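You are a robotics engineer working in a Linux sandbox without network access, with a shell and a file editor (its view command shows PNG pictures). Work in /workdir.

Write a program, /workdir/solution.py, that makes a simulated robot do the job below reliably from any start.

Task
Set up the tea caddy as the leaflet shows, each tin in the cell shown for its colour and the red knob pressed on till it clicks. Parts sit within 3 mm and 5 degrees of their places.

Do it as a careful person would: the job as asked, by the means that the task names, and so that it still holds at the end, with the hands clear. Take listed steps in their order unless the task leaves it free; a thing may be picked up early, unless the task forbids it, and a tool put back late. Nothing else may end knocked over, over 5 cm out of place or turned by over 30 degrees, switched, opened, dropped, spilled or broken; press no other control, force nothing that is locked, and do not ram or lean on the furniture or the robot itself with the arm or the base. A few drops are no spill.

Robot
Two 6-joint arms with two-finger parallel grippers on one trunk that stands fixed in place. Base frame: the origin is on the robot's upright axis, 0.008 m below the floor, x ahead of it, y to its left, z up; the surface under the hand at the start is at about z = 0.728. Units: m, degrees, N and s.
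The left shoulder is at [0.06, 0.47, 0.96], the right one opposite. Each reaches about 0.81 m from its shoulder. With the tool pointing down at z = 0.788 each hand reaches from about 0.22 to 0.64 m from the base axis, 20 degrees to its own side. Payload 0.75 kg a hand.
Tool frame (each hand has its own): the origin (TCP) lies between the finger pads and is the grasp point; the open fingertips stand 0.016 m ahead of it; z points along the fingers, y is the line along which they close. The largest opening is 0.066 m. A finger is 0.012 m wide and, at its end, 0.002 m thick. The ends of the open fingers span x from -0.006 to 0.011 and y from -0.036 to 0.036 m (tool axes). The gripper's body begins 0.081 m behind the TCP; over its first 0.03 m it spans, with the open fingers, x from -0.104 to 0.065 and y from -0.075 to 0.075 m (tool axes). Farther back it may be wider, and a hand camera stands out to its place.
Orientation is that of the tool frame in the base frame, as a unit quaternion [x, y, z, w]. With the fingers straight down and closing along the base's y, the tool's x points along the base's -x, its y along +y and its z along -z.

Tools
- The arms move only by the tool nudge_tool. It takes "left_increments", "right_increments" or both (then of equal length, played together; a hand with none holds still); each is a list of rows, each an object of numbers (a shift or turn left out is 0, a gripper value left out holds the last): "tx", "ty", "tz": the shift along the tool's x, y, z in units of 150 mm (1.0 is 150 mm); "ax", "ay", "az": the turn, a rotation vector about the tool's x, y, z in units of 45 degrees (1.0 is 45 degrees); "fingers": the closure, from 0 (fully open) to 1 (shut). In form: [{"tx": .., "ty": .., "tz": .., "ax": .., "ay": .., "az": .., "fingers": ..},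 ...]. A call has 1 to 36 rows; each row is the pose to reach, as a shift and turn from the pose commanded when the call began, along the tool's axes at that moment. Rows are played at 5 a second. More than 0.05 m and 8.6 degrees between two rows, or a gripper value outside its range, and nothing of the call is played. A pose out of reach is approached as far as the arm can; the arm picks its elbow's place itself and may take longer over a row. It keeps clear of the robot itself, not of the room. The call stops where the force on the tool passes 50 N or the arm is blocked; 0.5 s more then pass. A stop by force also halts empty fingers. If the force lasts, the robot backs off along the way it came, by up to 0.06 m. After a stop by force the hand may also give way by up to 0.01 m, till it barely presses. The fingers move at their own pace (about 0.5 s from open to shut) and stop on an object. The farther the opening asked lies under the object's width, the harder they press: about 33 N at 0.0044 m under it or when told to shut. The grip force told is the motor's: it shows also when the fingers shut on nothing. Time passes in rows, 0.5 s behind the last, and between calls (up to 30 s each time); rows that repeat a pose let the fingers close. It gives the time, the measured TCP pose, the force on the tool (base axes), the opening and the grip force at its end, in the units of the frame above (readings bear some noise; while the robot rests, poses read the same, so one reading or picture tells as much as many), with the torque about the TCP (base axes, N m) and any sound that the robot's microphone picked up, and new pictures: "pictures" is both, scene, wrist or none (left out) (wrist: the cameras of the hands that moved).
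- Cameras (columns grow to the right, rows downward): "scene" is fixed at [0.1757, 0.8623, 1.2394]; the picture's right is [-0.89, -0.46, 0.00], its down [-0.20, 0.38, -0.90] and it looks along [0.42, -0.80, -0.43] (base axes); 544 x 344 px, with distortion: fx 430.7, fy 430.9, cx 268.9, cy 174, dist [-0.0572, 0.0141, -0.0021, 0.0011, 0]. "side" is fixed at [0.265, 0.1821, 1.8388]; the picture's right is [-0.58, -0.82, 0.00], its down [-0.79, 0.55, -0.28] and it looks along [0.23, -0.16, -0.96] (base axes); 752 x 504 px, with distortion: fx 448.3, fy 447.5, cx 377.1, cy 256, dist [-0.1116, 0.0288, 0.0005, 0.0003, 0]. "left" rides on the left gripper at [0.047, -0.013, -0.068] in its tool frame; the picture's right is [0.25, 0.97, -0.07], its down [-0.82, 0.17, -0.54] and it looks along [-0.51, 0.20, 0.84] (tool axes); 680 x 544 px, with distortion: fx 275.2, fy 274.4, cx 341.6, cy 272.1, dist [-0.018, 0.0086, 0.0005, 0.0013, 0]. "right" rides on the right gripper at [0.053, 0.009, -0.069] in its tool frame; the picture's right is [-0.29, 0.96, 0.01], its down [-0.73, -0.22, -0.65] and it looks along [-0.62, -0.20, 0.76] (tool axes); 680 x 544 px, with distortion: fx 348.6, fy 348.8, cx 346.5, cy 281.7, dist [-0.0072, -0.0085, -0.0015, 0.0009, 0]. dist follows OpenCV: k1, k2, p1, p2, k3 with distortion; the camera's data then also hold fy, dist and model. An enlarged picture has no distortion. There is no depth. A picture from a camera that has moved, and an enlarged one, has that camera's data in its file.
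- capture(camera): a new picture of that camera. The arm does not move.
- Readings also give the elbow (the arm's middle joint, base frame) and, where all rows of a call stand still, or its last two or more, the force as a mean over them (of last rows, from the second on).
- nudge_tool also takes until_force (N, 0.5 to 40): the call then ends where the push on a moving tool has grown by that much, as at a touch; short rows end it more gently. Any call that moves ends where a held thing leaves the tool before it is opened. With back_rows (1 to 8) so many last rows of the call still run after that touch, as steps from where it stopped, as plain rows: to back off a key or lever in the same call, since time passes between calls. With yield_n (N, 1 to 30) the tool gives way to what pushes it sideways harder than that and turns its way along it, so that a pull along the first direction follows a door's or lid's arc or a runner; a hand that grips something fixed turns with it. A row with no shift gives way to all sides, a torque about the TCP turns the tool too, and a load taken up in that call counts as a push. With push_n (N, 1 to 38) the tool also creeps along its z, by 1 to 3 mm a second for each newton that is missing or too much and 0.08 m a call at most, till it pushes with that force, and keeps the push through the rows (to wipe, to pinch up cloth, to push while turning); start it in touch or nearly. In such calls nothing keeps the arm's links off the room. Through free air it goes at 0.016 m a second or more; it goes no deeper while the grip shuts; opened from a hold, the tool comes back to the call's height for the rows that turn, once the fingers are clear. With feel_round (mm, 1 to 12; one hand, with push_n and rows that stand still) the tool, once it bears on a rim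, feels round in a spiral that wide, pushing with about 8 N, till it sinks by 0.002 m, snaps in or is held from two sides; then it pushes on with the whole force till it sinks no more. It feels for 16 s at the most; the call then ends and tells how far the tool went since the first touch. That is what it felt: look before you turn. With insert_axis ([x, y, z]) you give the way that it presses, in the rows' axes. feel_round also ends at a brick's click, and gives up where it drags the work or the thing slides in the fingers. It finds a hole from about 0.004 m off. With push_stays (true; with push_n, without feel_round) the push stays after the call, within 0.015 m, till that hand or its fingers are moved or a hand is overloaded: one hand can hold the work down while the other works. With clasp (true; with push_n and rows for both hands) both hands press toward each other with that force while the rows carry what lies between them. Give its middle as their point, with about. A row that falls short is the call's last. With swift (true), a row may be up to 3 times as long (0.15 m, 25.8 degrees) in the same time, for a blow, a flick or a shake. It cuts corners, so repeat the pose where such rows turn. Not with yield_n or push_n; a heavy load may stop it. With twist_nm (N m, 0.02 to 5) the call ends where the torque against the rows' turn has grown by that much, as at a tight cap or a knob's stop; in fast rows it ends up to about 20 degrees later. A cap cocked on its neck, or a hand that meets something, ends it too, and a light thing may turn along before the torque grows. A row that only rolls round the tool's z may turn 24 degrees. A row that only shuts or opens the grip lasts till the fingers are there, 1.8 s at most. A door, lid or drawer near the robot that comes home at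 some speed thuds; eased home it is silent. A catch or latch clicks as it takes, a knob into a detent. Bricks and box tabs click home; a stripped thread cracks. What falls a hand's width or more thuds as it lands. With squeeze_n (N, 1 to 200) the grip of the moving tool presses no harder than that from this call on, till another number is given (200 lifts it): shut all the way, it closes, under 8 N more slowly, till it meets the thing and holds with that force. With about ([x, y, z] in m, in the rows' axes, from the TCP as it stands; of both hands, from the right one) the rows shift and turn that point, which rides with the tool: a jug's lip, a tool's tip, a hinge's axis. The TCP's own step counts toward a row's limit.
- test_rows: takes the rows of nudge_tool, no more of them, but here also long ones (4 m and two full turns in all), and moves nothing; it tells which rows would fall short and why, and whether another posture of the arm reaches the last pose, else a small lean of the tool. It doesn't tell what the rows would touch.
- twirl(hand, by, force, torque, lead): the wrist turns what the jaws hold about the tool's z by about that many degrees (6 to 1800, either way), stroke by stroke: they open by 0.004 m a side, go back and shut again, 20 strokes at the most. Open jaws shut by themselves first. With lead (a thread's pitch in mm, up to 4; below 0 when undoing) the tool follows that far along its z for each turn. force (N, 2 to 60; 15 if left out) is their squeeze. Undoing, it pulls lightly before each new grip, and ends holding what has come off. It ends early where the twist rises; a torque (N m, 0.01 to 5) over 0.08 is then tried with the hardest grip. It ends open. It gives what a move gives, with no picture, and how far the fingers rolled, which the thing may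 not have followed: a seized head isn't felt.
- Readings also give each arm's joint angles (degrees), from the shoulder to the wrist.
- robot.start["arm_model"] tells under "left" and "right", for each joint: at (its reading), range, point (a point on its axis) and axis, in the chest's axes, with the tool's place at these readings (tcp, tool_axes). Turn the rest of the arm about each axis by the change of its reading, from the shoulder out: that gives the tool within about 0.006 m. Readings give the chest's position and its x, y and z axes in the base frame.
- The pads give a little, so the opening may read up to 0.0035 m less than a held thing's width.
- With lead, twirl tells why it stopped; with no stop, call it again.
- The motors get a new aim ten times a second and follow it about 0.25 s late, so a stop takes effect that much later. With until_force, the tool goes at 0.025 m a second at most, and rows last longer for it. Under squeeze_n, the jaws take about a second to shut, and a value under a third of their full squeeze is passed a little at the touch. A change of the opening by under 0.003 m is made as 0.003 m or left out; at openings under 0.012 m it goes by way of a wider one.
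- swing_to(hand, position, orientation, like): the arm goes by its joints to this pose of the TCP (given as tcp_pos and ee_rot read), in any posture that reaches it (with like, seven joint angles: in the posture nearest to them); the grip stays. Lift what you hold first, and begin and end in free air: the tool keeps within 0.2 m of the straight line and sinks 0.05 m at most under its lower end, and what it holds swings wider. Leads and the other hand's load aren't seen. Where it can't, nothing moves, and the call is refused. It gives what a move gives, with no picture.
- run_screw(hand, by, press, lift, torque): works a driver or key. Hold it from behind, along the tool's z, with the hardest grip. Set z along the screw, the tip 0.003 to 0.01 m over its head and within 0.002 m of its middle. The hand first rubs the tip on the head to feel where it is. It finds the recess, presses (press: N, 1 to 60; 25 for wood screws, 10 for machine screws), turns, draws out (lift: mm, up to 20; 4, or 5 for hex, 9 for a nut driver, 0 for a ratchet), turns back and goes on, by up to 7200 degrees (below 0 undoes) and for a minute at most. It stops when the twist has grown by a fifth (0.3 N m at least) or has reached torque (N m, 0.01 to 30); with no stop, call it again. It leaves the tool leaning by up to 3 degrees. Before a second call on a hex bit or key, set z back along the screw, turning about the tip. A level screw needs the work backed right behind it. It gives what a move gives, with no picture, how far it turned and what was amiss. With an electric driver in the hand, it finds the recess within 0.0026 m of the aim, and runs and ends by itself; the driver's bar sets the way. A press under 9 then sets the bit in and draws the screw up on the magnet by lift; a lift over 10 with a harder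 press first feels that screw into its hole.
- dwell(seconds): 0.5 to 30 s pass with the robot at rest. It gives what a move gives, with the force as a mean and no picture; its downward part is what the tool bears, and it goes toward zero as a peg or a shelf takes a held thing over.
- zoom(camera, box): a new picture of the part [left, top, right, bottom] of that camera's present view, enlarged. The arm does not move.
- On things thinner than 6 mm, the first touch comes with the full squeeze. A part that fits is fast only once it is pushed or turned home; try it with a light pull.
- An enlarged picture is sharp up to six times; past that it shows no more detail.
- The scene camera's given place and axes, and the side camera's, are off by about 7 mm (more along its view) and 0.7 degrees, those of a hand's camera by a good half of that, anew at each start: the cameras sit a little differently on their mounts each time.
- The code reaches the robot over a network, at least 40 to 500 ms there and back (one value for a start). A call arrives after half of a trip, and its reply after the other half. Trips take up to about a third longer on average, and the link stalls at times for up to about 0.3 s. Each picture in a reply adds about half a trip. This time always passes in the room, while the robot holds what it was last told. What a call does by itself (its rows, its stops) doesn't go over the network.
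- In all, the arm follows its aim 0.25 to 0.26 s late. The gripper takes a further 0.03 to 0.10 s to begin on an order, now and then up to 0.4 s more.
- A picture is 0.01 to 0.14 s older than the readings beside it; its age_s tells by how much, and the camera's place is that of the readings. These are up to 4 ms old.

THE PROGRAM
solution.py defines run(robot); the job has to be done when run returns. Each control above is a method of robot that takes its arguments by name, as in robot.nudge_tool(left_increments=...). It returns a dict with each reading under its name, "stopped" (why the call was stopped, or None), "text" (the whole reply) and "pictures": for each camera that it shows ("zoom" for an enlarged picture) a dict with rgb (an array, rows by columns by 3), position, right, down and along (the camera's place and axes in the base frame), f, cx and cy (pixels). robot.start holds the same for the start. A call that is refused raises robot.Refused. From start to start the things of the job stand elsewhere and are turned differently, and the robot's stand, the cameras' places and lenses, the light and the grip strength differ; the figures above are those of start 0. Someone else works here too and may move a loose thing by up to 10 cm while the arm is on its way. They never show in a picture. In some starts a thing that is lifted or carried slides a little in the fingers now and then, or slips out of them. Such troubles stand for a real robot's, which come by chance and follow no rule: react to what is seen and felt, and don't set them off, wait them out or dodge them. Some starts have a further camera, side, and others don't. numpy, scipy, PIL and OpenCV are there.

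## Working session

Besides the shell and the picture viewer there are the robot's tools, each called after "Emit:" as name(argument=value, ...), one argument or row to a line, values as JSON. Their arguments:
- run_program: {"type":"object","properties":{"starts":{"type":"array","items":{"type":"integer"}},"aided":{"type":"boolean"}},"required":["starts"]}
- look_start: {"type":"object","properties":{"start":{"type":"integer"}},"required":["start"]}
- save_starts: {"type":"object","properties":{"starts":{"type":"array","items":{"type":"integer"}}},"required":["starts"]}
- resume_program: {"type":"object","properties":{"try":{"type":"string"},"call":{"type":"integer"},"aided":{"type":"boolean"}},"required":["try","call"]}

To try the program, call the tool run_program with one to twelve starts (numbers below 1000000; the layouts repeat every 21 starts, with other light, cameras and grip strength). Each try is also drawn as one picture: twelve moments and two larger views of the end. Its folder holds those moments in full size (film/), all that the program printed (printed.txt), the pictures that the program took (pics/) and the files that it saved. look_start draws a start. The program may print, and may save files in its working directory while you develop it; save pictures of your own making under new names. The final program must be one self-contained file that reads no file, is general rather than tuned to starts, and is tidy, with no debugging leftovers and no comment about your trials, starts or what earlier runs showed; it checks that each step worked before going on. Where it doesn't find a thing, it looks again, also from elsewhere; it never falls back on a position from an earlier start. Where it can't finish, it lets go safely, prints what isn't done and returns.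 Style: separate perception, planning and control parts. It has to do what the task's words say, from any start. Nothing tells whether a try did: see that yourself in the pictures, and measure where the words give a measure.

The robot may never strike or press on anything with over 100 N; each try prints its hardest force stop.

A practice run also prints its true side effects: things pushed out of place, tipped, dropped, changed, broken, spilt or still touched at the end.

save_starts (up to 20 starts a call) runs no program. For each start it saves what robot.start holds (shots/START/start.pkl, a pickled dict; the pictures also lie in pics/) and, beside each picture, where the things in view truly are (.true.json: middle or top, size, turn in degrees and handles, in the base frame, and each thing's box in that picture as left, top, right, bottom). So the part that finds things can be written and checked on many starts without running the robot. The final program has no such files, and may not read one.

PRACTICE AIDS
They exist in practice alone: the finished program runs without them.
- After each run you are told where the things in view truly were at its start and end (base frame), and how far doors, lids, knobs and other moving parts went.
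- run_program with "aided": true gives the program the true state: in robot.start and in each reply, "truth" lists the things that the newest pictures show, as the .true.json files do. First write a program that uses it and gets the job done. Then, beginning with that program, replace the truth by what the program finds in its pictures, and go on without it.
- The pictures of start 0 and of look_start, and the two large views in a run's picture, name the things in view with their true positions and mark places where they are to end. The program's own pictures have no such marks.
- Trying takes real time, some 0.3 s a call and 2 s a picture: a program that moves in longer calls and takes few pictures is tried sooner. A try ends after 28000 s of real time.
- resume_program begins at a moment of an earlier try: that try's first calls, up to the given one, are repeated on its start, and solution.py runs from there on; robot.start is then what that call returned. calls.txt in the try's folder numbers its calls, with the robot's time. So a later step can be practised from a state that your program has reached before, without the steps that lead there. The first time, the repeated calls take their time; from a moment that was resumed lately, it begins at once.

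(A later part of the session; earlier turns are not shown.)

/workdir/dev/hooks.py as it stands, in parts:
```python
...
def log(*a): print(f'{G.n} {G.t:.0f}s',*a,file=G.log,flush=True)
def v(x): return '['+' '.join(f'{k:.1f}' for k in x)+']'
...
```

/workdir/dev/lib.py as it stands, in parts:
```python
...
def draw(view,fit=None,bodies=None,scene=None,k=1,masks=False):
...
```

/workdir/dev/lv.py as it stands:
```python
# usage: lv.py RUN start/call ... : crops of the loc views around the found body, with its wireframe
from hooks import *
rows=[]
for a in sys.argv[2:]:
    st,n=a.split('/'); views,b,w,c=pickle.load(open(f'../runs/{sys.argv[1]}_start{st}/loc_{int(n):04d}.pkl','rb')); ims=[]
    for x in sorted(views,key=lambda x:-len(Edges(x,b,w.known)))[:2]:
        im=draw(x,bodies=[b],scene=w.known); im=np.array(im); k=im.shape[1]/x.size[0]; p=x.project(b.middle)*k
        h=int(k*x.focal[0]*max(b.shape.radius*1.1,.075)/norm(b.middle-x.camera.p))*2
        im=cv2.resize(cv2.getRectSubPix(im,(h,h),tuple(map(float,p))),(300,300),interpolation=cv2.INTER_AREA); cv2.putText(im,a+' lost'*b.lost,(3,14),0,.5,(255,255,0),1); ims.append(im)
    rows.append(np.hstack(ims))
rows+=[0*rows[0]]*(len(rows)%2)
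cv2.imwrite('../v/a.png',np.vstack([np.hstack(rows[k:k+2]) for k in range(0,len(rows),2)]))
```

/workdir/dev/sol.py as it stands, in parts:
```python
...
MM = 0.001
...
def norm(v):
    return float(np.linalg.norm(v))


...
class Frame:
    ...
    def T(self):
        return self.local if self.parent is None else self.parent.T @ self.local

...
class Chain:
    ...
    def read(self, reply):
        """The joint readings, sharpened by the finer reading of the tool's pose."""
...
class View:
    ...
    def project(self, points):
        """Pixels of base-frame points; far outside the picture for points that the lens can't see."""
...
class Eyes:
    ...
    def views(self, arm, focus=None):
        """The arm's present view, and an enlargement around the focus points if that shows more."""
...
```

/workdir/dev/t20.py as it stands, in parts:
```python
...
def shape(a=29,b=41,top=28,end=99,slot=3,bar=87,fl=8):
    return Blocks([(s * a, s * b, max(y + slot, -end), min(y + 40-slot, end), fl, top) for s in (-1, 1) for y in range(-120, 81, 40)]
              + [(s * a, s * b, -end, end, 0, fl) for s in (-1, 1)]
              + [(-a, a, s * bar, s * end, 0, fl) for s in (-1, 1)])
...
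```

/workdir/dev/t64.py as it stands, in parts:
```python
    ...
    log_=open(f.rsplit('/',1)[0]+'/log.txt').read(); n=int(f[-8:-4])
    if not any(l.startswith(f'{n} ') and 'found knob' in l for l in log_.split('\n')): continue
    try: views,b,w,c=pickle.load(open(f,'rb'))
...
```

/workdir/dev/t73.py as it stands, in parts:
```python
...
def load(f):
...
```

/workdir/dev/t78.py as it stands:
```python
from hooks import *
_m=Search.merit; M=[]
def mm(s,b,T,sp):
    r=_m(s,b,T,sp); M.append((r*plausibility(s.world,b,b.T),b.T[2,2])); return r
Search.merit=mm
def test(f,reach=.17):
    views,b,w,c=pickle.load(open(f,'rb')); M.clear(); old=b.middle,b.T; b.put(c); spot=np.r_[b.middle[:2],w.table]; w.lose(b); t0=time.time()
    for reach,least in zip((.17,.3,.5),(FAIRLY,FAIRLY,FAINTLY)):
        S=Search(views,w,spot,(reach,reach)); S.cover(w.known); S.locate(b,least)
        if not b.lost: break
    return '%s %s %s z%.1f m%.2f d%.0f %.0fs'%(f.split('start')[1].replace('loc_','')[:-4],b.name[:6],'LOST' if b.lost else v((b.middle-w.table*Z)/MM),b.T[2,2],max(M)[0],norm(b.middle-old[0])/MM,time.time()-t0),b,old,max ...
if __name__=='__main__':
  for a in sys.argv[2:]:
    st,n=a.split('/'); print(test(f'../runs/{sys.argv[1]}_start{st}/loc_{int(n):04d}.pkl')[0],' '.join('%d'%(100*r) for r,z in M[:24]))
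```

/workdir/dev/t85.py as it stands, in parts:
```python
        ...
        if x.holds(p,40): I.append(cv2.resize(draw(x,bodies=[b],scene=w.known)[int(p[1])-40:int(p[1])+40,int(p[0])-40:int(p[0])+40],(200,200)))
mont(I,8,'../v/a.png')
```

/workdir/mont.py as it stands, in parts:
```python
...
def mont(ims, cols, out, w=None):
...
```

```bash
cd /workdir/dev && cat > dv.py <<'E'
# usage: dv.py RUN name start/call ... : crops of dumped views round a body (raw | wireframe)
from hooks import *
rows=[]
for a in sys.argv[3:]:
    st,n=a.split('/'); views,loose,w=pickle.load(open(f'../runs/{sys.argv[1]}_start{st}/dump_{int(n):04d}.pkl','rb')); ims=[]
    b=next(b for b in loose if sys.argv[2] in b.name)
    x=views[-1]
    for im in (x.rgb[...,::-1].copy(),np.array(draw(x,bodies=[b],scene=w.known))):
        k=im.shape[1]/x.size[0]; p=x.project(b.middle)*k
        h=int(k*x.focal[0]*max(b.shape.radius*1.1,.04)/norm(b.middle-x.camera.p))*2
        im=cv2.resize(cv2.getRectSubPix(im,(h,h),tuple(map(float,p))),(300,300),interpolation=cv2.INTER_AREA); cv2.putText(im,a,(3,14),0,.5,(255,255,0),1); ims.append(im)
    rows.append(np.hstack(ims)); print(a,v(b.middle/MM),b.T[:3,2].round(2),round(w.table/MM,1))
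rows+=[0*rows[0]]*(len(rows)%2)
cv2.imwrite('../v/b.png',np.vstack([np.hstack(rows[k:k+2]) for k in range(0,len(rows),2)]))
E
python3 dv.py 043 knob 303/984 303/1004 303/1016 303/1040 303/1052 303/1098 303/1102 303/1182; python3 lv.py 043 303/981 303/991 303/1013 303/1025 303/1049 303/1061
```

```text
303/984 [524.5 -207.3 717.8] [-0.2 -0.9  0.2] 713.4
303/1004 [526.1 -208.7 721.1] [ 0.5 -0.9  0.2] 713.4
303/1016 [527.8 -208.4 718.1] [ 0.6 -0.8 -0.4] 713.4
303/1040 [528.1 -207.9 718.6] [ 0.6 -0.8  0.1] 713.4
303/1052 [528.2 -204.6 720.6] [-0.5 -0.9 -0.1] 713.4
303/1098 [277.5 225.0 845.2] [ 0.  1. -0.] 713.4
303/1102 [280.4 204.9 846.3] [-0.   1.   0.1] 713.4
303/1182 [277.8 202.2 855.8] [-0.  1.  0.] 713.4
```

View /workdir/v/b.png

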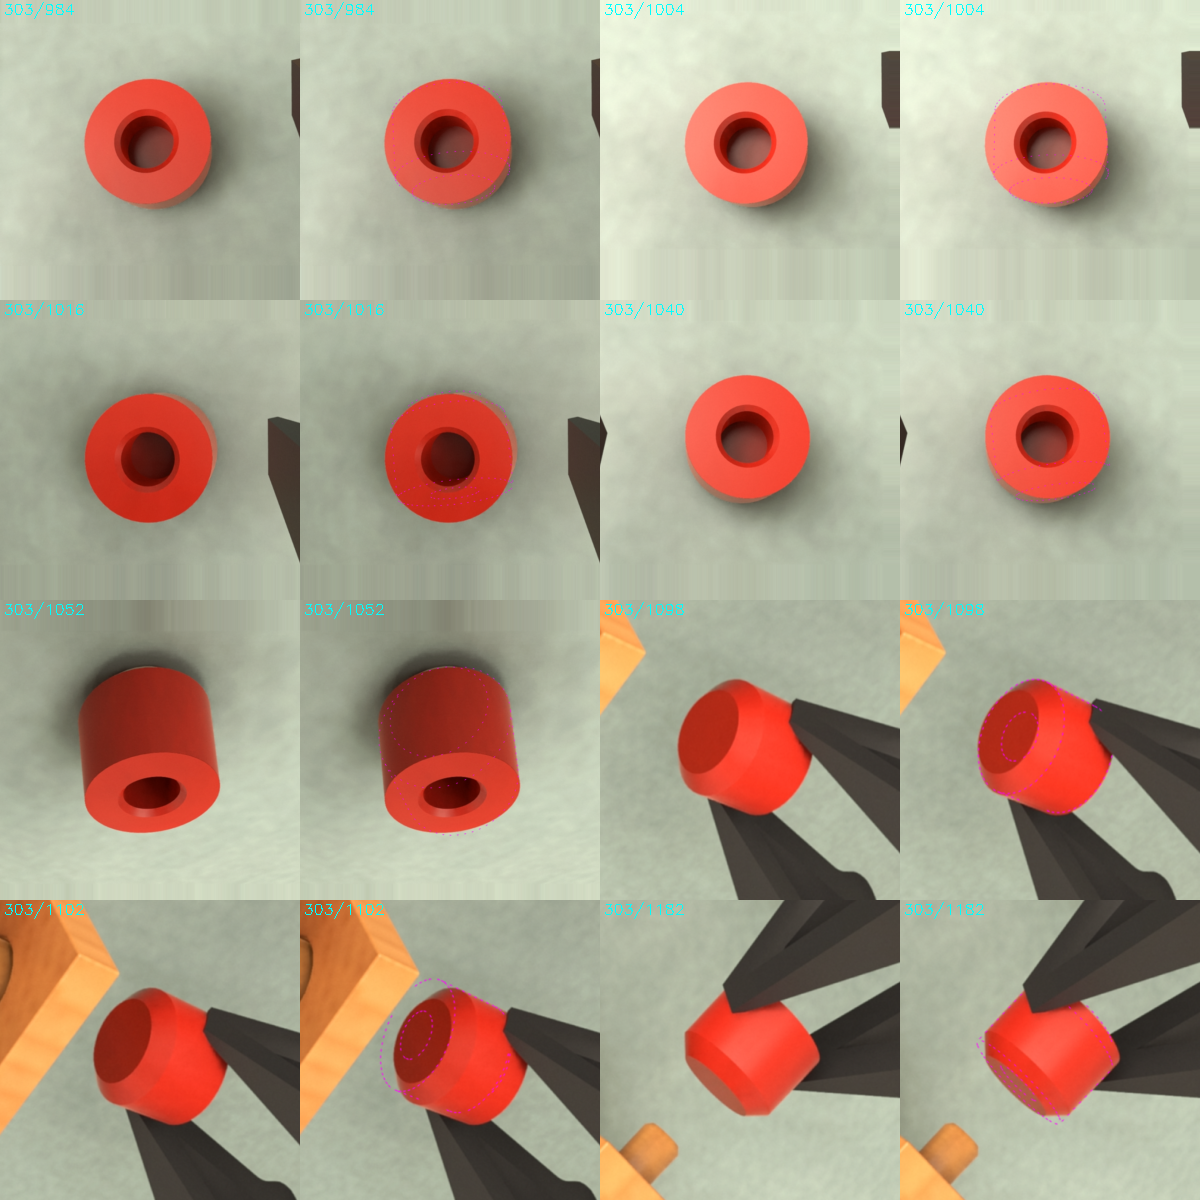

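View /workdir/v/a.png

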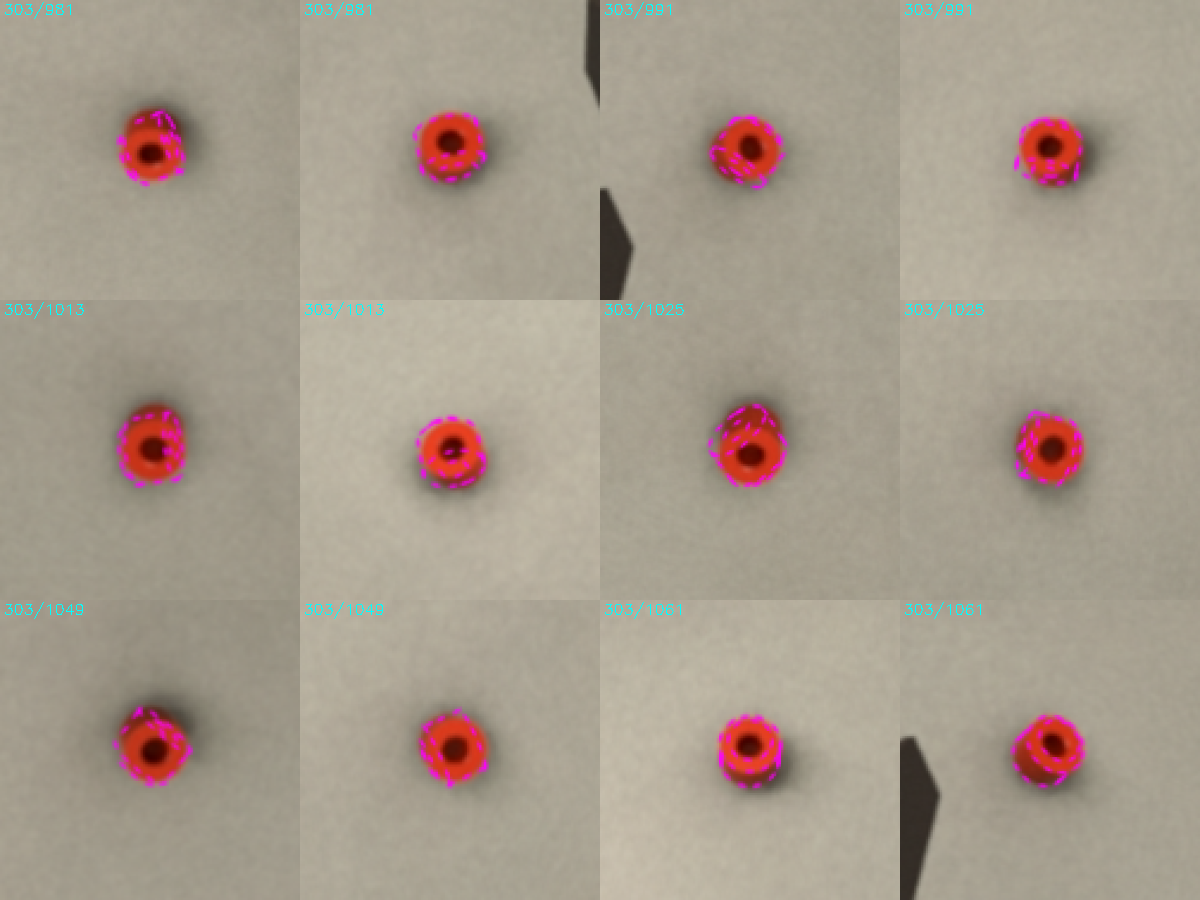

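```bash
cd /workdir && cat src/e_vision.py; sed -n 60,174p src/b_shapes.py; cat src/c_parts.py
```

```text
# =============================================================================
# Perception: pictures, and fitting the shapes' edges to them
# =============================================================================

GLOSS = {TIN: 0.15, CARD: 0.25, RACK: 0.4}   # what an edge of the wrong colours still counts on these shapes


def camera_pose(picture):
    u, _, v = np.linalg.svd(np.array([picture["right"], picture["down"], picture["along"]]).T)
    return pose(u @ v, picture["position"])


def chroma(rgb):
    log = np.log(np.asarray(rgb, np.float32) + 6)
    return log[..., :2] - log[..., 1:]


class View:
    """A picture, its lens and the frame of the camera that took it."""

    def __init__(self, picture, camera, masks=()):
        self.rgb, self.camera, self.masks = np.ascontiguousarray(picture["rgb"]), camera, list(masks)
        self.focal = np.array([picture["f"], picture.get("fy", picture["f"])])
        self.middle = np.array([picture["cx"], picture["cy"]]) - 0.5
        self.dist = np.array(picture.get("dist", np.zeros(5)), float)
        self.size = np.array(self.rgb.shape[1::-1])

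    def project(self, points):
        """Pixels of base-frame points; far outside the picture for points that the lens can't see."""
        q = apply(inverse(self.camera.T), points)
        x, y = np.moveaxis(q[..., :2] / np.maximum(q[..., 2:], 1e-4), -1, 0)
        k1, k2, p1, p2, k3 = self.dist
        r = x * x + y * y
        bent = r < 4
        gain = 1 + bent * r * (k1 + r * (k2 + r * k3))
        return np.stack([x * gain + bent * (2 * p1 * x * y + p2 * (r + 2 * x * x)),
                         y * gain + bent * (p1 * (r + 2 * y * y) + 2 * p2 * x * y)], -1) * self.focal + self.middle

    def rays(self, pixels):
        flat = ((np.asarray(pixels, float) - self.middle) / self.focal).reshape(-1, 1, 2)
        flat = cv2.undistortPoints(flat, np.eye(3), self.dist)[:, 0]
        return unit(np.c_[flat, np.ones(len(flat))]) @ self.camera.T[:3, :3].T

    def holds(self, pixels, margin=3):
        return np.all((pixels > margin) & (pixels < self.size - 1 - margin), axis=-1)

    def colours(self, pixels):
        """The picture's colours at an array of pixels with two leading axes."""
        return cv2.remap(self.rgb, pixels.astype(np.float32), None, cv2.INTER_LINEAR, borderMode=cv2.BORDER_REPLICATE)


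def first_hits(eye, points, bodies):
    """For rays from eye through points: share of the way to the first body met, and that body's index."""
    nearest, index = np.full(len(points), np.inf), np.full(len(points), -1)
    directions = unit(points - eye)
    for k, body in enumerate(bodies):
        to_centre = body.middle - eye
        near = np.flatnonzero(to_centre @ to_centre - np.maximum(directions @ to_centre, 0) ** 2
                              < (body.shape.radius * body.scale) ** 2)
        if len(near):
            local_eye = body.inside(eye)
            t = body.shape.hit(local_eye, body.inside(points[near]) - local_eye)
            closer = t < nearest[near]
            nearest[near[closer]], index[near[closer]] = t[closer], k
    return nearest, index


def over_table(points):
    return (np.abs(points[..., :2] - (0.56, 0)) < (0.39, 0.72)).all(-1)


def meets_table(eye, rays):
    """Which rays end on the table top, and not somewhere in the room."""
    return over_table(eye + rays * (eye[2] - TABLE_GUESS) / np.maximum(-rays[:, 2:], 1e-6))


class Edges:
    """The edge samples of one body that one view should show, and the colour step expected at each."""

    def __init__(self, view, body, scene):
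        self.view, self.body = view, body
        eye, R = view.camera.p, body.T[:3, :3]
        samples = np.vstack([body.shape.paint, body.shape.edge_samples(body.inside(eye))])
        points, out = body.outside(samples[:, 0]), samples[:, 2] @ R.T
        pixels = view.project(points)
        across = np.linalg.norm(np.cross(samples[:, 1] @ R.T, unit(points - eye)), axis=1)
        keep = np.flatnonzero(view.holds(pixels, 4) & (across > 0.3))
        travelled = np.cumsum(np.minimum(np.linalg.norm(np.diff(pixels[keep], axis=0, prepend=0), axis=1), 7)) // 7
        keep = keep[np.diff(travelled, prepend=-1) > 0]
        scene = list(scene) + view.masks
        keep = keep[first_hits(eye, points[keep] + 0.2 * MM * out[keep], scene)[0] > 1]
        samples, points, out = samples[keep], points[keep], out[keep]
        aside = unit(np.cross(samples[:, 1] @ R.T, points - eye))
        aside *= np.where((aside * out).sum(1) < 0, -1, 1)[:, None]
        pixel = np.linalg.norm(points - eye, axis=1, keepdims=True) / view.focal[0]
        behind = first_hits(eye, points + 2.5 * pixel * aside, scene)[1]
        behind[keep < len(body.shape.paint)] = -2
        palette = [b.colour for b in scene] + ["white", "table"]
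        self.step = np.array(CHROMA[body.colour]) - np.array([CHROMA[colour] for colour in palette])[behind]
        self.darker = (body.colour in DARK_COLOURS) - np.isin(palette, DARK_COLOURS).astype(int)[behind]
        self.outline = (np.linalg.norm(self.step, axis=1) > 0.1) | (self.darker != 0) | (body.shape is RACK)
        unforeseen = np.array([b.shape is TRUNK for b in scene] + [False, True])[behind] & ~meets_table(eye, points - eye)
        shaded = body.shape is KNOB and body.parent is not None
        self.leniency = np.where(unforeseen, 0.5, GLOSS.get(body.shape, 0.15 * shaded))
        if body.shape is TIN and R[2, 2] > 0.7:   # its side mirrors the table, so only its lid counts as outline
            self.outline &= samples[:, 0, 2] > (TIN_HEIGHT - 2) * MM
        self.proof = self.outline & ~unforeseen
        self.local, self.along, self.aside = samples[:, 0], samples[:, 1], aside @ R
        telltale = (behind == -2) | (body.shape is KNOB) & (np.linalg.norm(self.local[:, :2], axis=1) < 11 * MM)
        self.weight = np.where(telltale, 4, 1)   # band and bore tell which end is up

    def __len__(self):
        return len(self.local)

    def place(self):
        """Project the samples; `pull` is how a point's movement shifts its edge in the picture."""
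        view, R = self.view, self.body.T[:3, :3]
        self.points = self.body.outside(self.local)
        self.pixels = view.project(self.points)
        slopes = np.stack([view.project(self.points + 1e-5 * d) - self.pixels for d in np.eye(3)], -1) / 1e-5
        self.tangent = unit(np.einsum("nij,nj->ni", slopes, self.along @ R.T))
        self.normal = self.tangent[:, ::-1] * (1, -1)
        self.pull = np.einsum("ni,nij->nj", self.normal, slopes)
        flip = np.where((self.pull * (self.aside @ R.T)).sum(1) < 0, -1, 1)[:, None]
        self.normal, self.pull = self.normal * flip, self.pull * flip

    def candidates(self, reach, count=5):
        """Offsets (px along the normal) and weights of the likeliest picture edges near each sample."""
        offsets = np.arange(-reach - 3, reach + 4)
        line = self.pixels[:, None] + offsets[:, None] * self.normal[:, None]
        profile = np.mean([self.view.colours(line + a * self.tangent[:, None]) for a in (-3, -1.5, 0, 1.5, 3)],
                          axis=0, dtype=np.float32)
        change = profile[:, 4:-2] - profile[:, 2:-4]
        light = change.mean(2)
        slope = np.sqrt(light ** 2 + 2 * ((change - light[..., None]) ** 2).sum(2))
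        inner, outer = (profile[:, :-6] + profile[:, 1:-5]) / 2, (profile[:, 6:] + profile[:, 5:-1]) / 2
        contrast = slope / ((inner + outer).mean(2) / 2 + 25)
        expected = self.step[:, None]
        size = np.linalg.norm(expected, axis=2)
        found = chroma(inner) - chroma(outer)
        share = np.clip((found * expected).sum(2) / (size ** 2 + 1e-6), 0.7, 1.2)
        misfit = np.linalg.norm(found - share[..., None] * expected, axis=2) / (0.16 + 0.12 * size)
        rise = self.darker[:, None] * np.log((outer.max(2) + 6) / (inner.max(2) + 6))
        likeness = np.exp(-misfit ** 2 / 2) * np.where(self.darker[:, None] == 0, 1, np.clip(rise / 0.4, 0, 1))
        weight = contrast ** 2 / (contrast ** 2 + 0.1 ** 2) * np.maximum(likeness, self.leniency[:, None])
        before, after = np.roll(slope, 1, 1), np.roll(slope, -1, 1)
        weight *= (slope >= before) & (slope > after) & self.view.holds(line[:, 3:-3])
        weight[:, [0, -1]] = 0
        where = offsets[3:-3] + np.clip((before - after) / (2 * np.minimum(before + after - 2 * slope, -1e-6)), -1, 1)
        best = np.argsort(-weight, axis=1)[:, :count]
        return np.take_along_axis(where, best, 1), np.take_along_axis(weight, best, 1)


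class Fit:
    """Moves the loose frames until the bodies' edges lie on the edges in the views.

    sights are pairs of a view and a body. loose maps a frame to how far it may be off: six spreads (shift, turn, in its own axes)
    or a matrix whose columns are independent twists.
    """

    def __init__(self, sights, scene, loose, rounds=(1.0, 0.35, 0.08)):
        self.frames = list(loose)
        self.spreads = [np.diag(s) if np.ndim(s) == 1 else s for s in loose.values()]
        self.starts = [f.local.copy() for f in self.frames]
        self.cuts = np.cumsum([0] + [s.shape[1] for s in self.spreads])
        self.state = np.zeros(self.cuts[-1])
        self.covariance = np.eye(len(self.state))
        self.edges = []
        for width in rounds:
            self.edges = [e for e in (Edges(v, b, scene) for v, b in sights) if len(e)]
            if self.edges:
                self._settle(width)

    def _jacobian(self, edges):
        columns = []
        for frame, spread in zip(self.frames, self.spreads):
            sign = int(edges.body.rides_on(frame)) - int(edges.view.camera.rides_on(frame))
            T = frame.T
            moment = np.cross(edges.points - T[:3, 3], edges.pull)
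            columns.append(sign * np.c_[edges.pull @ T[:3, :3], moment @ T[:3, :3]] @ spread)
        return np.hstack(columns)

    def _settle(self, width):
        """Softly assign picture edges to samples, ever more narrowly, and solve for the state."""
        parts = []
        for edges in self.edges:
            edges.place()
            J = self._jacobian(edges)
            blur = np.clip(width * np.linalg.norm(J, axis=1), 1.2, 30)
            parts.append((J, blur, *edges.candidates(int(2.2 * np.percentile(blur, 80)) + 2), edges.outline))
        J, blur, offsets, weights, outline = (np.concatenate(p) for p in zip(*parts))
        start = self.state.copy()
        for narrowing in np.geomspace(1, 0.2, 10):
            sigma = np.maximum(blur * narrowing, 0.8)
            gaps = offsets - (J @ (self.state - start))[:, None]
            belief = weights * np.exp(-0.5 * (gaps / sigma[:, None]) ** 2)
            total = belief.sum(1)
            aim = (belief * offsets).sum(1) / (total + 1e-9)
            trust = total / (total + 0.15) * np.where(outline, 1, 0.6 / sigma) / (2.5 + 0.5 * sigma ** 2)
            information = J.T @ (J * trust[:, None]) + np.eye(len(start))
            self.state = np.linalg.solve(information, J.T @ (trust * (aim + J @ start)))
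        self.covariance = np.linalg.inv(information)
        gaps = offsets - (J @ (self.state - start))[:, None]
        matched = ((np.abs(gaps) < 1.6) & (weights > 0.08)).any(1)
        evidence = np.log1p((weights * np.exp(-gaps ** 2 / 2)).sum(1) / 0.15)
        ends = np.cumsum([len(e) for e in self.edges])[:-1]
        for edges, found, weight in zip(self.edges, np.split(matched, ends), np.split(evidence, ends)):
            edges.matched, edges.evidence = found, weight
        self._write(self.state)

    def _write(self, state):
        for k, frame in enumerate(self.frames):
            frame.local = self.starts[k] @ twist(self.spreads[k] @ state[self.cuts[k]:self.cuts[k + 1]])

    def undo(self):
        self._write(0 * self.state)

    def redo(self):
        self._write(self.state)

    def evidence(self):
        """How well the samples lie on edges, on average."""
        return sum(e.evidence @ e.weight for e in self.edges) / (15 + sum(e.weight.sum() for e in self.edges))

    def support(self, body=None, inner=False):
        """How many outline samples (or inner ones too) found their edge, and their share in the direction where it is least."""
        edges = [e for e in self.edges if body is None or e.body.rides_on(body)]
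        pulls = unit(np.vstack([e.pull[e.proof | inner] for e in edges] + [np.zeros((0, 3))]))
        found = pulls[np.concatenate([e.matched[e.proof | inner] for e in edges] + [np.zeros(0, bool)])]
        shares = np.linalg.solve(pulls.T @ pulls + 3 * np.eye(3), found.T @ found + 2.4 * np.eye(3))
        return len(found), float(np.linalg.eigvals(shares).real.min())

    def confidence(self, body):
        """The body's support, by all of its edges where too little of its outline shows."""
        count, share = self.support(body, sum(e.proof.sum() for e in self.edges if e.body.rides_on(body)) < 16)
        return share * (count >= 8)


def spread_about(body, T, spread):
    """The body's twists for spreads that are given about another pose."""
    A = inverse(body.T) @ T
    R = A[:3, :3]
    return np.block([[R, np.cross(A[:3, 3], R.T).T], [0 * R, R]]) * spread
        """A lower bound of each point's distance from the shape; below 0 inside."""
        return (self.planes[..., :3] @ points.T.astype(np.float32) + self.planes[..., 3:]).max(0).min(0)

    def hit(self, eye, rays):
        """How far along each ray the shape is first met (inf if never)."""
        slope = self.planes[..., :3] @ rays.T.astype(np.float32)
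        slope[slope == 0] = 1e-12
        t = -(self.planes[..., :3] @ eye.astype(np.float32) + self.planes[..., 3])[..., None] / slope
        enter = np.where(slope < 0, t, 0).max(0)
        leave = np.where(slope > 0, t, np.inf).min(0)
        return np.where(enter < leave, enter, np.inf).min(0)


class Blocks(Shape):
    """A union of boxes, each given as (x0, x1, y0, y1, z0, z1)."""

    def __init__(self, boxes, spacing=3.0):
        boxes = [(np.minimum(b[0::2], b[1::2]), np.maximum(b[0::2], b[1::2])) for b in boxes]
        super().__init__([corners(lo, hi) for lo, hi in boxes])
        samples = []
        for (lo, hi), a, su, sv in itertools.product(boxes, range(3), (-1, 1), (-1, 1)):
            along, u, v = np.eye(3)[a], su * np.eye(3)[a - 1], sv * np.eye(3)[a - 2]
            half = (hi - lo) / 2
            count = max(1, int((2 * half[a] - 3) / spacing))
            steps = (np.arange(count) - (count - 1) / 2) * spacing
            points = ((lo + hi) / 2 + half * (u + v) + np.outer(steps, along)) * MM
            free = np.all([self.distance(points + 0.1 * MM * d) > 0 for d in (u + v, u - v, v - u)], axis=0)
            samples += [(p, along, unit(u + v)) for p in points[free]]
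        self.edges = np.array(samples)

    def add_hole(self, centre, radius):
        """Add the rim of a hole that runs along x."""
        angle = np.linspace(0, 2 * np.pi, 24, endpoint=False)[:, None]
        radial = np.cos(angle) * Y + np.sin(angle) * Z
        rim = (np.asarray(centre) + radius * radial) * MM
        face = X if self.distance(rim[:1] + 0.1 * MM * X)[0] > 0 else -X
        self.edges = np.vstack([self.edges, np.stack([rim, np.cross(X, radial), unit(face - radial)], 1)])


class Turned(Shape):
    """A body of revolution about z; each section is a convex profile of (radius, z) points."""

    def __init__(self, sections, spacing=3.0):
        angle = np.linspace(0, 2 * np.pi, 16, endpoint=False)
        super().__init__([[(r * np.cos(a), r * np.sin(a), z) for r, z in s for a in angle] for s in sections])
        self.sections, self.spacing = [np.array(s) * MM for s in sections], spacing * MM

    def add_band(self, radius, low, high):
        """Add the two borders of a bright band."""
        angle = np.linspace(0, 2 * np.pi, 48, endpoint=False)[:, None]
        radial = np.cos(angle) * X + np.sin(angle) * Y
        self.paint = np.vstack([np.stack([(radius * radial + z * Z) * MM, np.cross(Z, radial), 0 * radial + toward], 1)
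                                for z, toward in ((low, Z), (high, -Z))])

    def add_bore(self, radius):
        """Add the rim of a bore in the underside."""
        angle = np.linspace(0, 2 * np.pi, 24, endpoint=False)[:, None]
        radial = np.cos(angle) * X + np.sin(angle) * Y
        self.edges = np.stack([radius * MM * radial, np.cross(Z, radial), unit(-Z - radial)], 1)

    def edge_samples(self, eye):
        samples = [self.edges]
        for profile in self.sections:
            steps = np.diff(np.vstack([(0, profile[0, 1]), profile, (0, profile[-1, 1])]), axis=0)
            normals = unit(np.c_[steps[:, 1], -steps[:, 0]])
            for k, (r, z) in enumerate(profile):
                angle = np.linspace(0, 2 * np.pi, int(2 * np.pi * r / self.spacing) + 6, endpoint=False)[:, None]
                radial = np.cos(angle) * X + np.sin(angle) * Y
                points = r * radial + z * Z
                below, above = (n[0] * radial + n[1] * Z for n in normals[k:k + 2])
                seen = (((eye - points) * below).sum(1) > 0) | (((eye - points) * above).sum(1) > 0)
                samples.append(np.stack([points, np.cross(Z, radial), unit(below + above)], 1)[seen])
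            for (r, z0), (r1, z1) in zip(profile, profile[1:]):
                if r == r1 and norm(eye[:2]) > 1.02 * r:
                    for side in (-1, 1):
                        out = turn(Z * (np.arctan2(eye[1], eye[0]) + side * np.arccos(r / norm(eye[:2])))) @ X
                        heights = np.arange(z0 + self.spacing / 2, z1, self.spacing)
                        samples.append(np.reshape([(r * out + z * Z, Z, out) for z in heights], (-1, 3, 3)))
        return np.vstack(samples)


class Body(Frame):
    def __init__(self, name, shape, colour, local, scale=1.0, parent=None):
        super().__init__(local, parent)
        self.name, self.shape, self.colour, self.scale = name, shape, colour, scale
        self.lost = False

    @property
    def upright(self):
        return self.T[2, 2] > 0.9

    @property
    def middle(self):
        return self.outside(self.shape.centre)

    def flipped(self, T):
        """The pose T with the body turned upside down about its middle."""
        middle = shift(self.shape.centre * self.scale)
        return T @ middle @ pose(turn(X * np.pi)) @ inverse(middle)

    def copy_at(self, local, parent=None):
        return Body(self.name, self.shape, self.colour, local, self.scale, parent)

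    def at(self, x, y, z):
        """The point with these nominal coordinates (mm), in the base frame."""
        return apply(self.T, np.array([x, y, z]) * MM * self.scale)

    def outside(self, points):
        return apply(self.T, np.asarray(points) * self.scale)

    def inside(self, points):
        return apply(inverse(self.T), points) / self.scale

    def distance(self, points):
        return self.shape.distance(self.inside(points)) * self.scale


# The caddy's x runs to the robot's right and its y to the back. Plates stand on their x axis.
LENGTH, WIDTH, RIM, FLOOR, POST, POST_TOP, HOLE = 137.9, 72.8, 55.0, 7.8, 10.0, 156.8, 135.1
PITCH, POCKET, POCKET_FLOOR = 65.0, 76.0, 30.0
PLATE, DIVIDER_HEIGHT, CARD_HEIGHT, SLOT_PITCH, SLOT_FLOOR = 5.0, 44.0, 115.0, 40.0, 8.0
TIN_RADIUS, TIN_HEIGHT = 23.8, 85.0
ROD_LENGTH, ROD_RADIUS, ROD_HEAD, ROD_STUB, ROD_AXIS = 329.0, 8.0, 20.0, 12.0, 25.0
KNOB_RADIUS, KNOB_HEIGHT = 14.0, 21.8


def caddy_shape(wall=5.9, liner=10.2, groove=3.25):
    boxes = [(-LENGTH, LENGTH, -WIDTH, WIDTH, 0, FLOOR), (-58, 58, 79.2, 84.7, POCKET_FLOOR, RIM),
             (-58, 58, WIDTH, 84.7, POCKET_FLOOR - 5, POCKET_FLOOR)]
    ribs = [-LENGTH + wall - groove, -PITCH, 0, PITCH, LENGTH - wall + groove]
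    for s in (-1, 1):
        boxes += [(-LENGTH, LENGTH, s * (WIDTH - wall), s * WIDTH, FLOOR, RIM),
                  (s * (LENGTH - wall), s * LENGTH, wall - WIDTH, WIDTH - wall, FLOOR, RIM),
                  (s * LENGTH, s * (LENGTH + POST), -21.9, 21.9, 0, POST_TOP),
                  (s * 51, s * 58, WIDTH, 79.2, POCKET_FLOOR, RIM)]
        boxes += [(a + groove, b - groove, s * (WIDTH - liner), s * (WIDTH - wall), FLOOR, RIM)
                  for a, b in zip(ribs, ribs[1:])]
        boxes += [(s * (LENGTH - liner), s * (LENGTH - wall), t * groove, t * (WIDTH - liner), FLOOR, RIM)
                  for t in (-1, 1)]
    shape = Blocks(boxes)
    for x in (-LENGTH - POST, -LENGTH, LENGTH, LENGTH + POST):
        shape.add_hole((x, 0, HOLE), 8.6)
    return shape


def plate_shape(length, height, notches=(), notch_z=(0, 0)):
    t, ends = PLATE / 2, [-length / 2 - 3, *notches, length / 2 + 3]
    whole = (notch_z[1], height) if notch_z[0] == 0 else (0, notch_z[0])
    teeth = [(a + 3, b - 3, -t, t, *notch_z) for a, b in zip(ends, ends[1:]) if notches]
    return Blocks([(-length / 2, length / 2, -t, t, *whole)] + teeth)


CADDY = caddy_shape()
SHORT = plate_shape(131.5, DIVIDER_HEIGHT, [0], (22, DIVIDER_HEIGHT))
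LONG = plate_shape(261.5, DIVIDER_HEIGHT, [-PITCH, 0, PITCH], (0, 22))
CARD = plate_shape(100, CARD_HEIGHT)
RACK = Blocks([(s * 29, s * 41, max(y + 3, -100), min(y + 37, 100), SLOT_FLOOR, 28) for s in (-1, 1) for y in range(-120, 81, 40)]
              + [(s * 29, s * 41, -100, 100, 0, SLOT_FLOOR) for s in (-1, 1)]
              + [(-29, 29, s * 88.5, s * 100, 0, SLOT_FLOOR) for s in (-1, 1)])
REST = Blocks([(s * 85, s * 97, -18, 18, 0, 16) for s in (-1, 1)] + [(-85, 85, -6, 6, 0, 5)]
              + [(s * 85, s * 97, t * 9, t * 18, 16, 24) for s in (-1, 1) for t in (-1, 1)])
TIN = Turned([[(TIN_RADIUS, 2.5), (TIN_RADIUS, TIN_HEIGHT - 1.5), (TIN_RADIUS - 1.5, TIN_HEIGHT)]])
TIN.add_band(TIN_RADIUS + 0.2, 65.7, 67.5)
ROD = Turned([[(10, 0), (14, 4), (14, ROD_HEAD)],
              [(ROD_RADIUS, ROD_HEAD), (ROD_RADIUS, ROD_LENGTH - ROD_STUB - 3), (6, ROD_LENGTH - ROD_STUB)],
              [(5.5, ROD_LENGTH - ROD_STUB), (5.5, ROD_LENGTH - 1.5), (4.2, ROD_LENGTH)]])
KNOB = Turned([[(KNOB_RADIUS, 0), (KNOB_RADIUS, KNOB_HEIGHT - 4), (10, KNOB_HEIGHT)]], spacing=2.0)
KNOB.add_bore(6)

# The gripper in tool axes; a finger's y counts outward from its pad.
PINCH = np.array([3.3, 0, 14]) * MM
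FINGER_END = np.array([(-1.8, 0.2, 16.2), (8.4, 0.2, 16.2), (8.4, 1.9, 16.2), (-1.8, 1.9, 16.2),
                       (-14, 3.3, -24), (20.7, 3.3, -24), (17, 18.4, -24), (-10.4, 18.4, -24)])
FINGER_ROOT = np.array([(-22, 5, -44), (27, 5, -44), (24, 26, -44), (-18, 26, -44),
                        (-20, 5, -75), (25, 5, -75), (23, 26, -75), (-16, 26, -75)])
FINGERS = [Shape([FINGER_END * (1, s, 1), np.vstack([FINGER_END[4:], FINGER_ROOT]) * (1, s, 1)],
                 lines=[(0, 1), (1, 2), (2, 3), (3, 0), (0, 4), (1, 5), (2, 6), (3, 7)]) for s in (-1, 1)]
LINKS = [Blocks([(-32, 32, -45, 45, 0, 330)], 50), Blocks([(-25, 25, -45, 45, 0, 315)], 50)]
OPENING = 66 * MM
TRUNK = Blocks([(-100, 175, -600, 600, 700, 845), (-100, 60, -70, 70, 835, 1600)]
               + [(-40, 150, s * 380, s * 560, 835, 1000) for s in (-1, 1)], 500)


def palm_shape(lens):
    x, y, z = lens / MM
    return Blocks([(-24, 30, -75, 75, -99, -75), (-28, 28, -30, 30, -215, -99), (-108, -28, -23, 23, -140, -98),
                   (30, x + 20, y - 15, y + 15, z - 22, z + 6)], 500)
```

```bash
cd /workdir/dev && cat t90.py; cat live.py | cut -c1-260; ls ../runs | tr '\n' ' '; du -sh ../runs; df -h /workdir | tail -1; nproc
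```

```text
from t73 import *
import t78
_m=Search.merit; M=[]
def mm(s,b,T,sp):
    r=_m(s,b,T,sp); M.append((r,b.T[2,2])); return r
Search.merit=mm
def rep(): return 'up %.2f down %.2f lying %.2f'%tuple(max([r for r,z in M if lo<z<hi]+[0]) for lo,hi in((.9,2),(-2,-.9),(-.9,.9)))
def one(f):
    M.clear()
    if 'loc_' in f:
        if pickle.load(open(f,'rb'))[1].name!='knob': return
        t78.test(f); print(f[8:],rep(),flush=True); return
    st,shots,w,tw=load(f); S=Search([s.view for s in shots],w,tw.knob.p,(.04,.04))
    S.cover(w.known); S.locate(w.knob,.3)
    u,l=[max([r for r,z in M if c(z)]+[0]) for c in(lambda z:z>.9,lambda z:z<.9)]
    if l>.92*u: print(st,rep(),'true z %.1f'%((tw.knob.middle[2]-w.table)/w.scale/MM),flush=True)
if __name__=='__main__': Pool(2).map(one,F[-50:]+sorted(glob.glob('../runs/04[12]*/loc_*.pkl')+glob.glob('../runs/03[3459]*/loc_*.pkl')),1)
from hooks import *
for n in ['survey','carry','slot_in','stand_in','park','slide','watch','thread_rod','fit_knob','touch','take','let_go','review','recover','check_tins','slip_on','lay_down','squeeze_handle','give_up']: announce(n)
def where(e): return '<'.join(f.name for f in traceback.extract_tb(e.__traceback__)[::-1] if 'sol.py' in f.filename and f.name!='attempt')
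_ca=sol.calibrate_arms
def ca(chains,shots,w): pickle.dump((shots,),open('shots.pkl','wb')); return _ca(chains,shots,w)
sol.calibrate_arms=ca
def pr(s):
    e=sys.exc_info()[1]; s=re.sub(r'stopped in row.*left the tool.*','DROP',s); s=f'{G.n} {s[:90]} '+(where(e)[:32] if e and s[0]=='T' else ''); log('PRINT',s); print(s.replace("isn't where it was expected","unseen").replace('Trouble: the','').replace('Trouble
sol.print=pr
def a_gone(eyes,r,c,views,bodies,update=False):
    if r or update: log('  gone',[b.name for b in r],'of',len(bodies))
    if r and G.pics and views: pickle.dump((views,bodies,eyes.world),open(f'gone_{G.n:04d}.pkl','wb')); mont([draw(x,bodies=eyes.world.known) for x in views],min(len(views),3),f'gone_{G.n:04d}.jpg')
wrapm(Eyes,'gone',a_gone)
wrapm(Search,'accept',lambda s,r,c,b:log('  found',b.name,v(b.p/MM),v(rotvec(b.T[:3,:3])/DEG)))
wrapm(Job,'leave_seated',lambda j,r,c,m,*a:log('SEATED',m.part.name,v(r/U)))
import os,json,re
CFG=json.load(open('/workdir/dev/plan.json')).get((re.findall(r'start(\d+)',os.getcwd()) or [''])[-1],{})
_follow=Rig.follow
def follow(rig,paths,widths=None):
    st=[f.name for f in traceback.extract_stack()]
    for arm,path in paths.items():
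        for d in CFG.get('drop',[]):
            if arm.held and d[0] in arm.held.name and d[1] in st:
                CFG['drop'].remove(d); _follow(rig,{arm:path[:max(1,int(len(path)*d[2]))]}); log('TESTDROP',d,v(arm.held.middle/MM))
                rig.grip({arm:min(arm.width+.012,.066)}); rig.grip({arm:0}); raise Stopped('TEST')
    for d in CFG.get('drop',[]):
        if d[0]=='caddy' and st[-2]=='carry':
            d[3]-=1
            if d[3]<0:
                CFG['drop'].remove(d); _follow(rig,{a:p[:max(1,int(len(p)*d[2]))] for a,p in paths.items()}); arm=getattr(rig,d[1]); log('TESTDROP',d)
                rig.grip({arm:.03}); rig.grip({arm:0}); raise Stopped('TEST')
    _follow(rig,paths,widths)
Rig.follow=follow
def a_locate(s,r,c,b,l):
    if G.pics and G.n>40: pickle.dump((s.views,b,s.world,c),open(f'loc_{G.n:04d}.pkl','wb')); mont([draw(x,bodies=[b],scene=s.world.known) for x in s.views],3,f'loc_{G.n:04d}.jpg')
wrapm(Search,"locate",a_locate,lambda s,b,l:b.T)
def run(robot):
    P,job,step=begin(robot); mock=type(robot).__name__=='Mock'
    try:
        if step==0: job.attempt(job.survey)
        if step<=1: job.plan=[(n,getattr(a,'func',a).__name__,getattr(a,'args',()),p) for n,a,p in job.steps()]
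        for k in range(max(step,1),len(job.plan)+1):
            if k not in CFG.get('steps',[k]): continue
            if not mock and k>step: job.rig._call(P.dwell,seconds=.5); checkpoint(job,k)
            n,a,args,p=job.plan[k-1]; job.attempt(partial(getattr(job,a),*args),p)
        print('DONE',G.n,end=' ')
    except Trouble as e: print('GAVE UP',end=' '); job.give_up()
    except Exception as e: log(traceback.format_exc()); print('CRASH',traceback.format_exc()[-400:])
    if not mock: pickle.dump(job.world,open('world.pkl','wb'))
    if G.truth and not mock:
        try: judge(robot,job.world)
        except Exception as e: print('nojudge',repr(e)[:60])
def judge(robot,w):
    tr={}
    for c in robot.start['pictures']:
        for t in robot.capture(camera=c).get('truth',[]): tr[t['name']+str(t['centre'])]=t
    nm=lambda n:{'tea caddy':'caddy','tea menu card':'card','caddy handle':'rod','handle knob':'knob'}.get(n,NAMES.get(n.split()[0],'')+' tin' if 'tin' in n else n)
    B=[b for b in w.group(w.caddy) if any(nm(t['name'])==b.name for t in tr.values())]
    Q=np.array([min((np.array(t['centre']) for t in tr.values() if nm(t['name'])==b.name),key=lambda c:norm(c-b.middle)) for b in B])
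    P=apply(inverse(w.caddy.T),[b.middle for b in B]); p,q=P-P.mean(0),Q-Q.mean(0)
    a=np.arctan2(np.cross(q,p)[:,2].sum(),(q*p)[:,:2].sum()); L=q@turn(Z*a).T; ref=[k for k,b in enumerate(B) if b.shape in(CADDY,SHORT,LONG)]
    W=np.array([min((apply(T,b.shape.centre*b.scale) for T in w.seats(b.shape)),key=lambda c:norm(c-m),default=m) for b,m in zip(B,P)])
    L+=(W-L)[ref].mean(0); T=[k for k,b in enumerate(B) if b.shape is TIN]
    for k,b in enumerate(B): log('JUDGE',b.name,'true',v((L-W)[k]/MM),'belief',v((P-W)[k]/MM))
    e=np.linalg.norm((L-W)[:,:2],axis=1)/MM; print(f'JUDGE n={len(B)} worst {B[e.argmax()].name} {e.max():.1f}',end=' ')
    if T: print('tinbelief %.1f'%np.linalg.norm((L-P)[T,:2]/MM,axis=1).max())
008_start0 008_start21 008_start42 008_start63 008_start84 018_start0 018_start11 018_start5 018_start8 019_start0 019_start11 019_start5 019_start8 020_start0 020_start13 020_start7 021_start0 022_start7 023_start7 024_start7 025_start7 026_start1 026_start11 026_start13 026_start17 026_start4 026_start7 027_start1 027_start13 027_start17 027_start4 028_start0 028_start10 028_start2 028_start3 028_start5 028_start6 028_start8 028_start9 029_start1 029_start10 029_start12 029_start14 029_start15 029_start3 029_start5 029_start8 030_start1 030_start10 030_start12 030_start14 030_start16 030_start18 030_start19 030_start3 031_start10 031_start11 031_start13 031_start16 031_start18 031_start2 031_start4 031_start7 032_start10 032_start11 032_start16 032_start18 032_start2 032_start4 032_start7 033_start105 033_start106 033_start108 033_start110 033_start111 033_start113 033_start114 033_start117 033_start119 033_start120 033_start122 033_start124 034_start126 034_start128 034_start130 034_start133 034_start137 034_start139 035_start126 035_start149 035_start150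 035_start151 035_start154 035_start155 035_start157 035_start158 035_start160 035_start162 035_start163 035_start165 036_start210 036_start211 036_start213 036_start215 036_start216 036_start219 036_start222 036_start224 036_start227 036_start229 038_start213 039_start232 039_start233 039_start234 039_start235 039_start237 039_start238 039_start239 039_start241 039_start242 039_start244 039_start247 039_start249 040_start249 041_start252 041_start253 041_start254 041_start256 041_start257 041_start258 041_start261 041_start264 041_start266 041_start267 041_start269 041_start271 042_start273 042_start274 042_start275 042_start276 042_start277 042_start279 042_start280 042_start281 042_start283 042_start284 042_start286 042_start289 043_start294 043_start296 043_start297 043_start299 043_start301 043_start303 043_start305 043_start306 043_start308 043_start309 043_start311 043_start312 23G	../runs
/dev/vda        252G   28G   54G  34% /
2
```

```bash
cd /workdir/dev && cat > t91.py <<'E'
from hooks import *
import re
out=[]
for r in sorted(glob.glob('../runs/0[34]*/log.txt')):
    if r[8:11]<'033': continue
    d=r[:-8]; L=open(r).read().split('\n')
    ns=set(int(l.split()[0]) for l in L if 'found knob' in l)
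    for n in sorted(ns):
        f=f'{d}/loc_{n:04d}.pkl'
        if n>60 and glob.glob(f) and pickle.load(open(f,'rb'))[1].name=='knob': out.append(f)
    ns=set(int(l.split()[0]) for l in L if re.search(r'fit (size_up|park|reach_for) \| knob',l))
    for n in sorted(ns):
        f=f'{d}/dump_{n:04d}.pkl'
        if glob.glob(f): out.append(f)
print(len(out)); pickle.dump(out,open('knobsets.pkl','wb'))
ims=[]
for i,f in enumerate(out):
    D=pickle.load(open(f,'rb')); views,w=D[0],D[2]; b=w.knob
    row=[]
    for x in (views+[None]*3)[:3]:
        if x is None: row.append(np.zeros((110,110,3),np.uint8)); continue
        p=x.project(b.middle); h=int(x.focal[0]*.03/norm(b.middle-x.camera.p))*2
        row.append(cv2.resize(cv2.getRectSubPix(x.rgb[...,::-1].copy(),(h,h),tuple(map(float,p))),(110,110),interpolation=cv2.INTER_AREA))
    row=np.hstack(row); cv2.putText(row,f'{i} {f[8:-4].replace("_start","/")} z{b.T[2,2]:.1f}',(2,10),0,.38,(255,255,0),1); ims.append(row)
mont(ims,4,'../v/a.png')
E
python3 t91.py
```

```text
54
```

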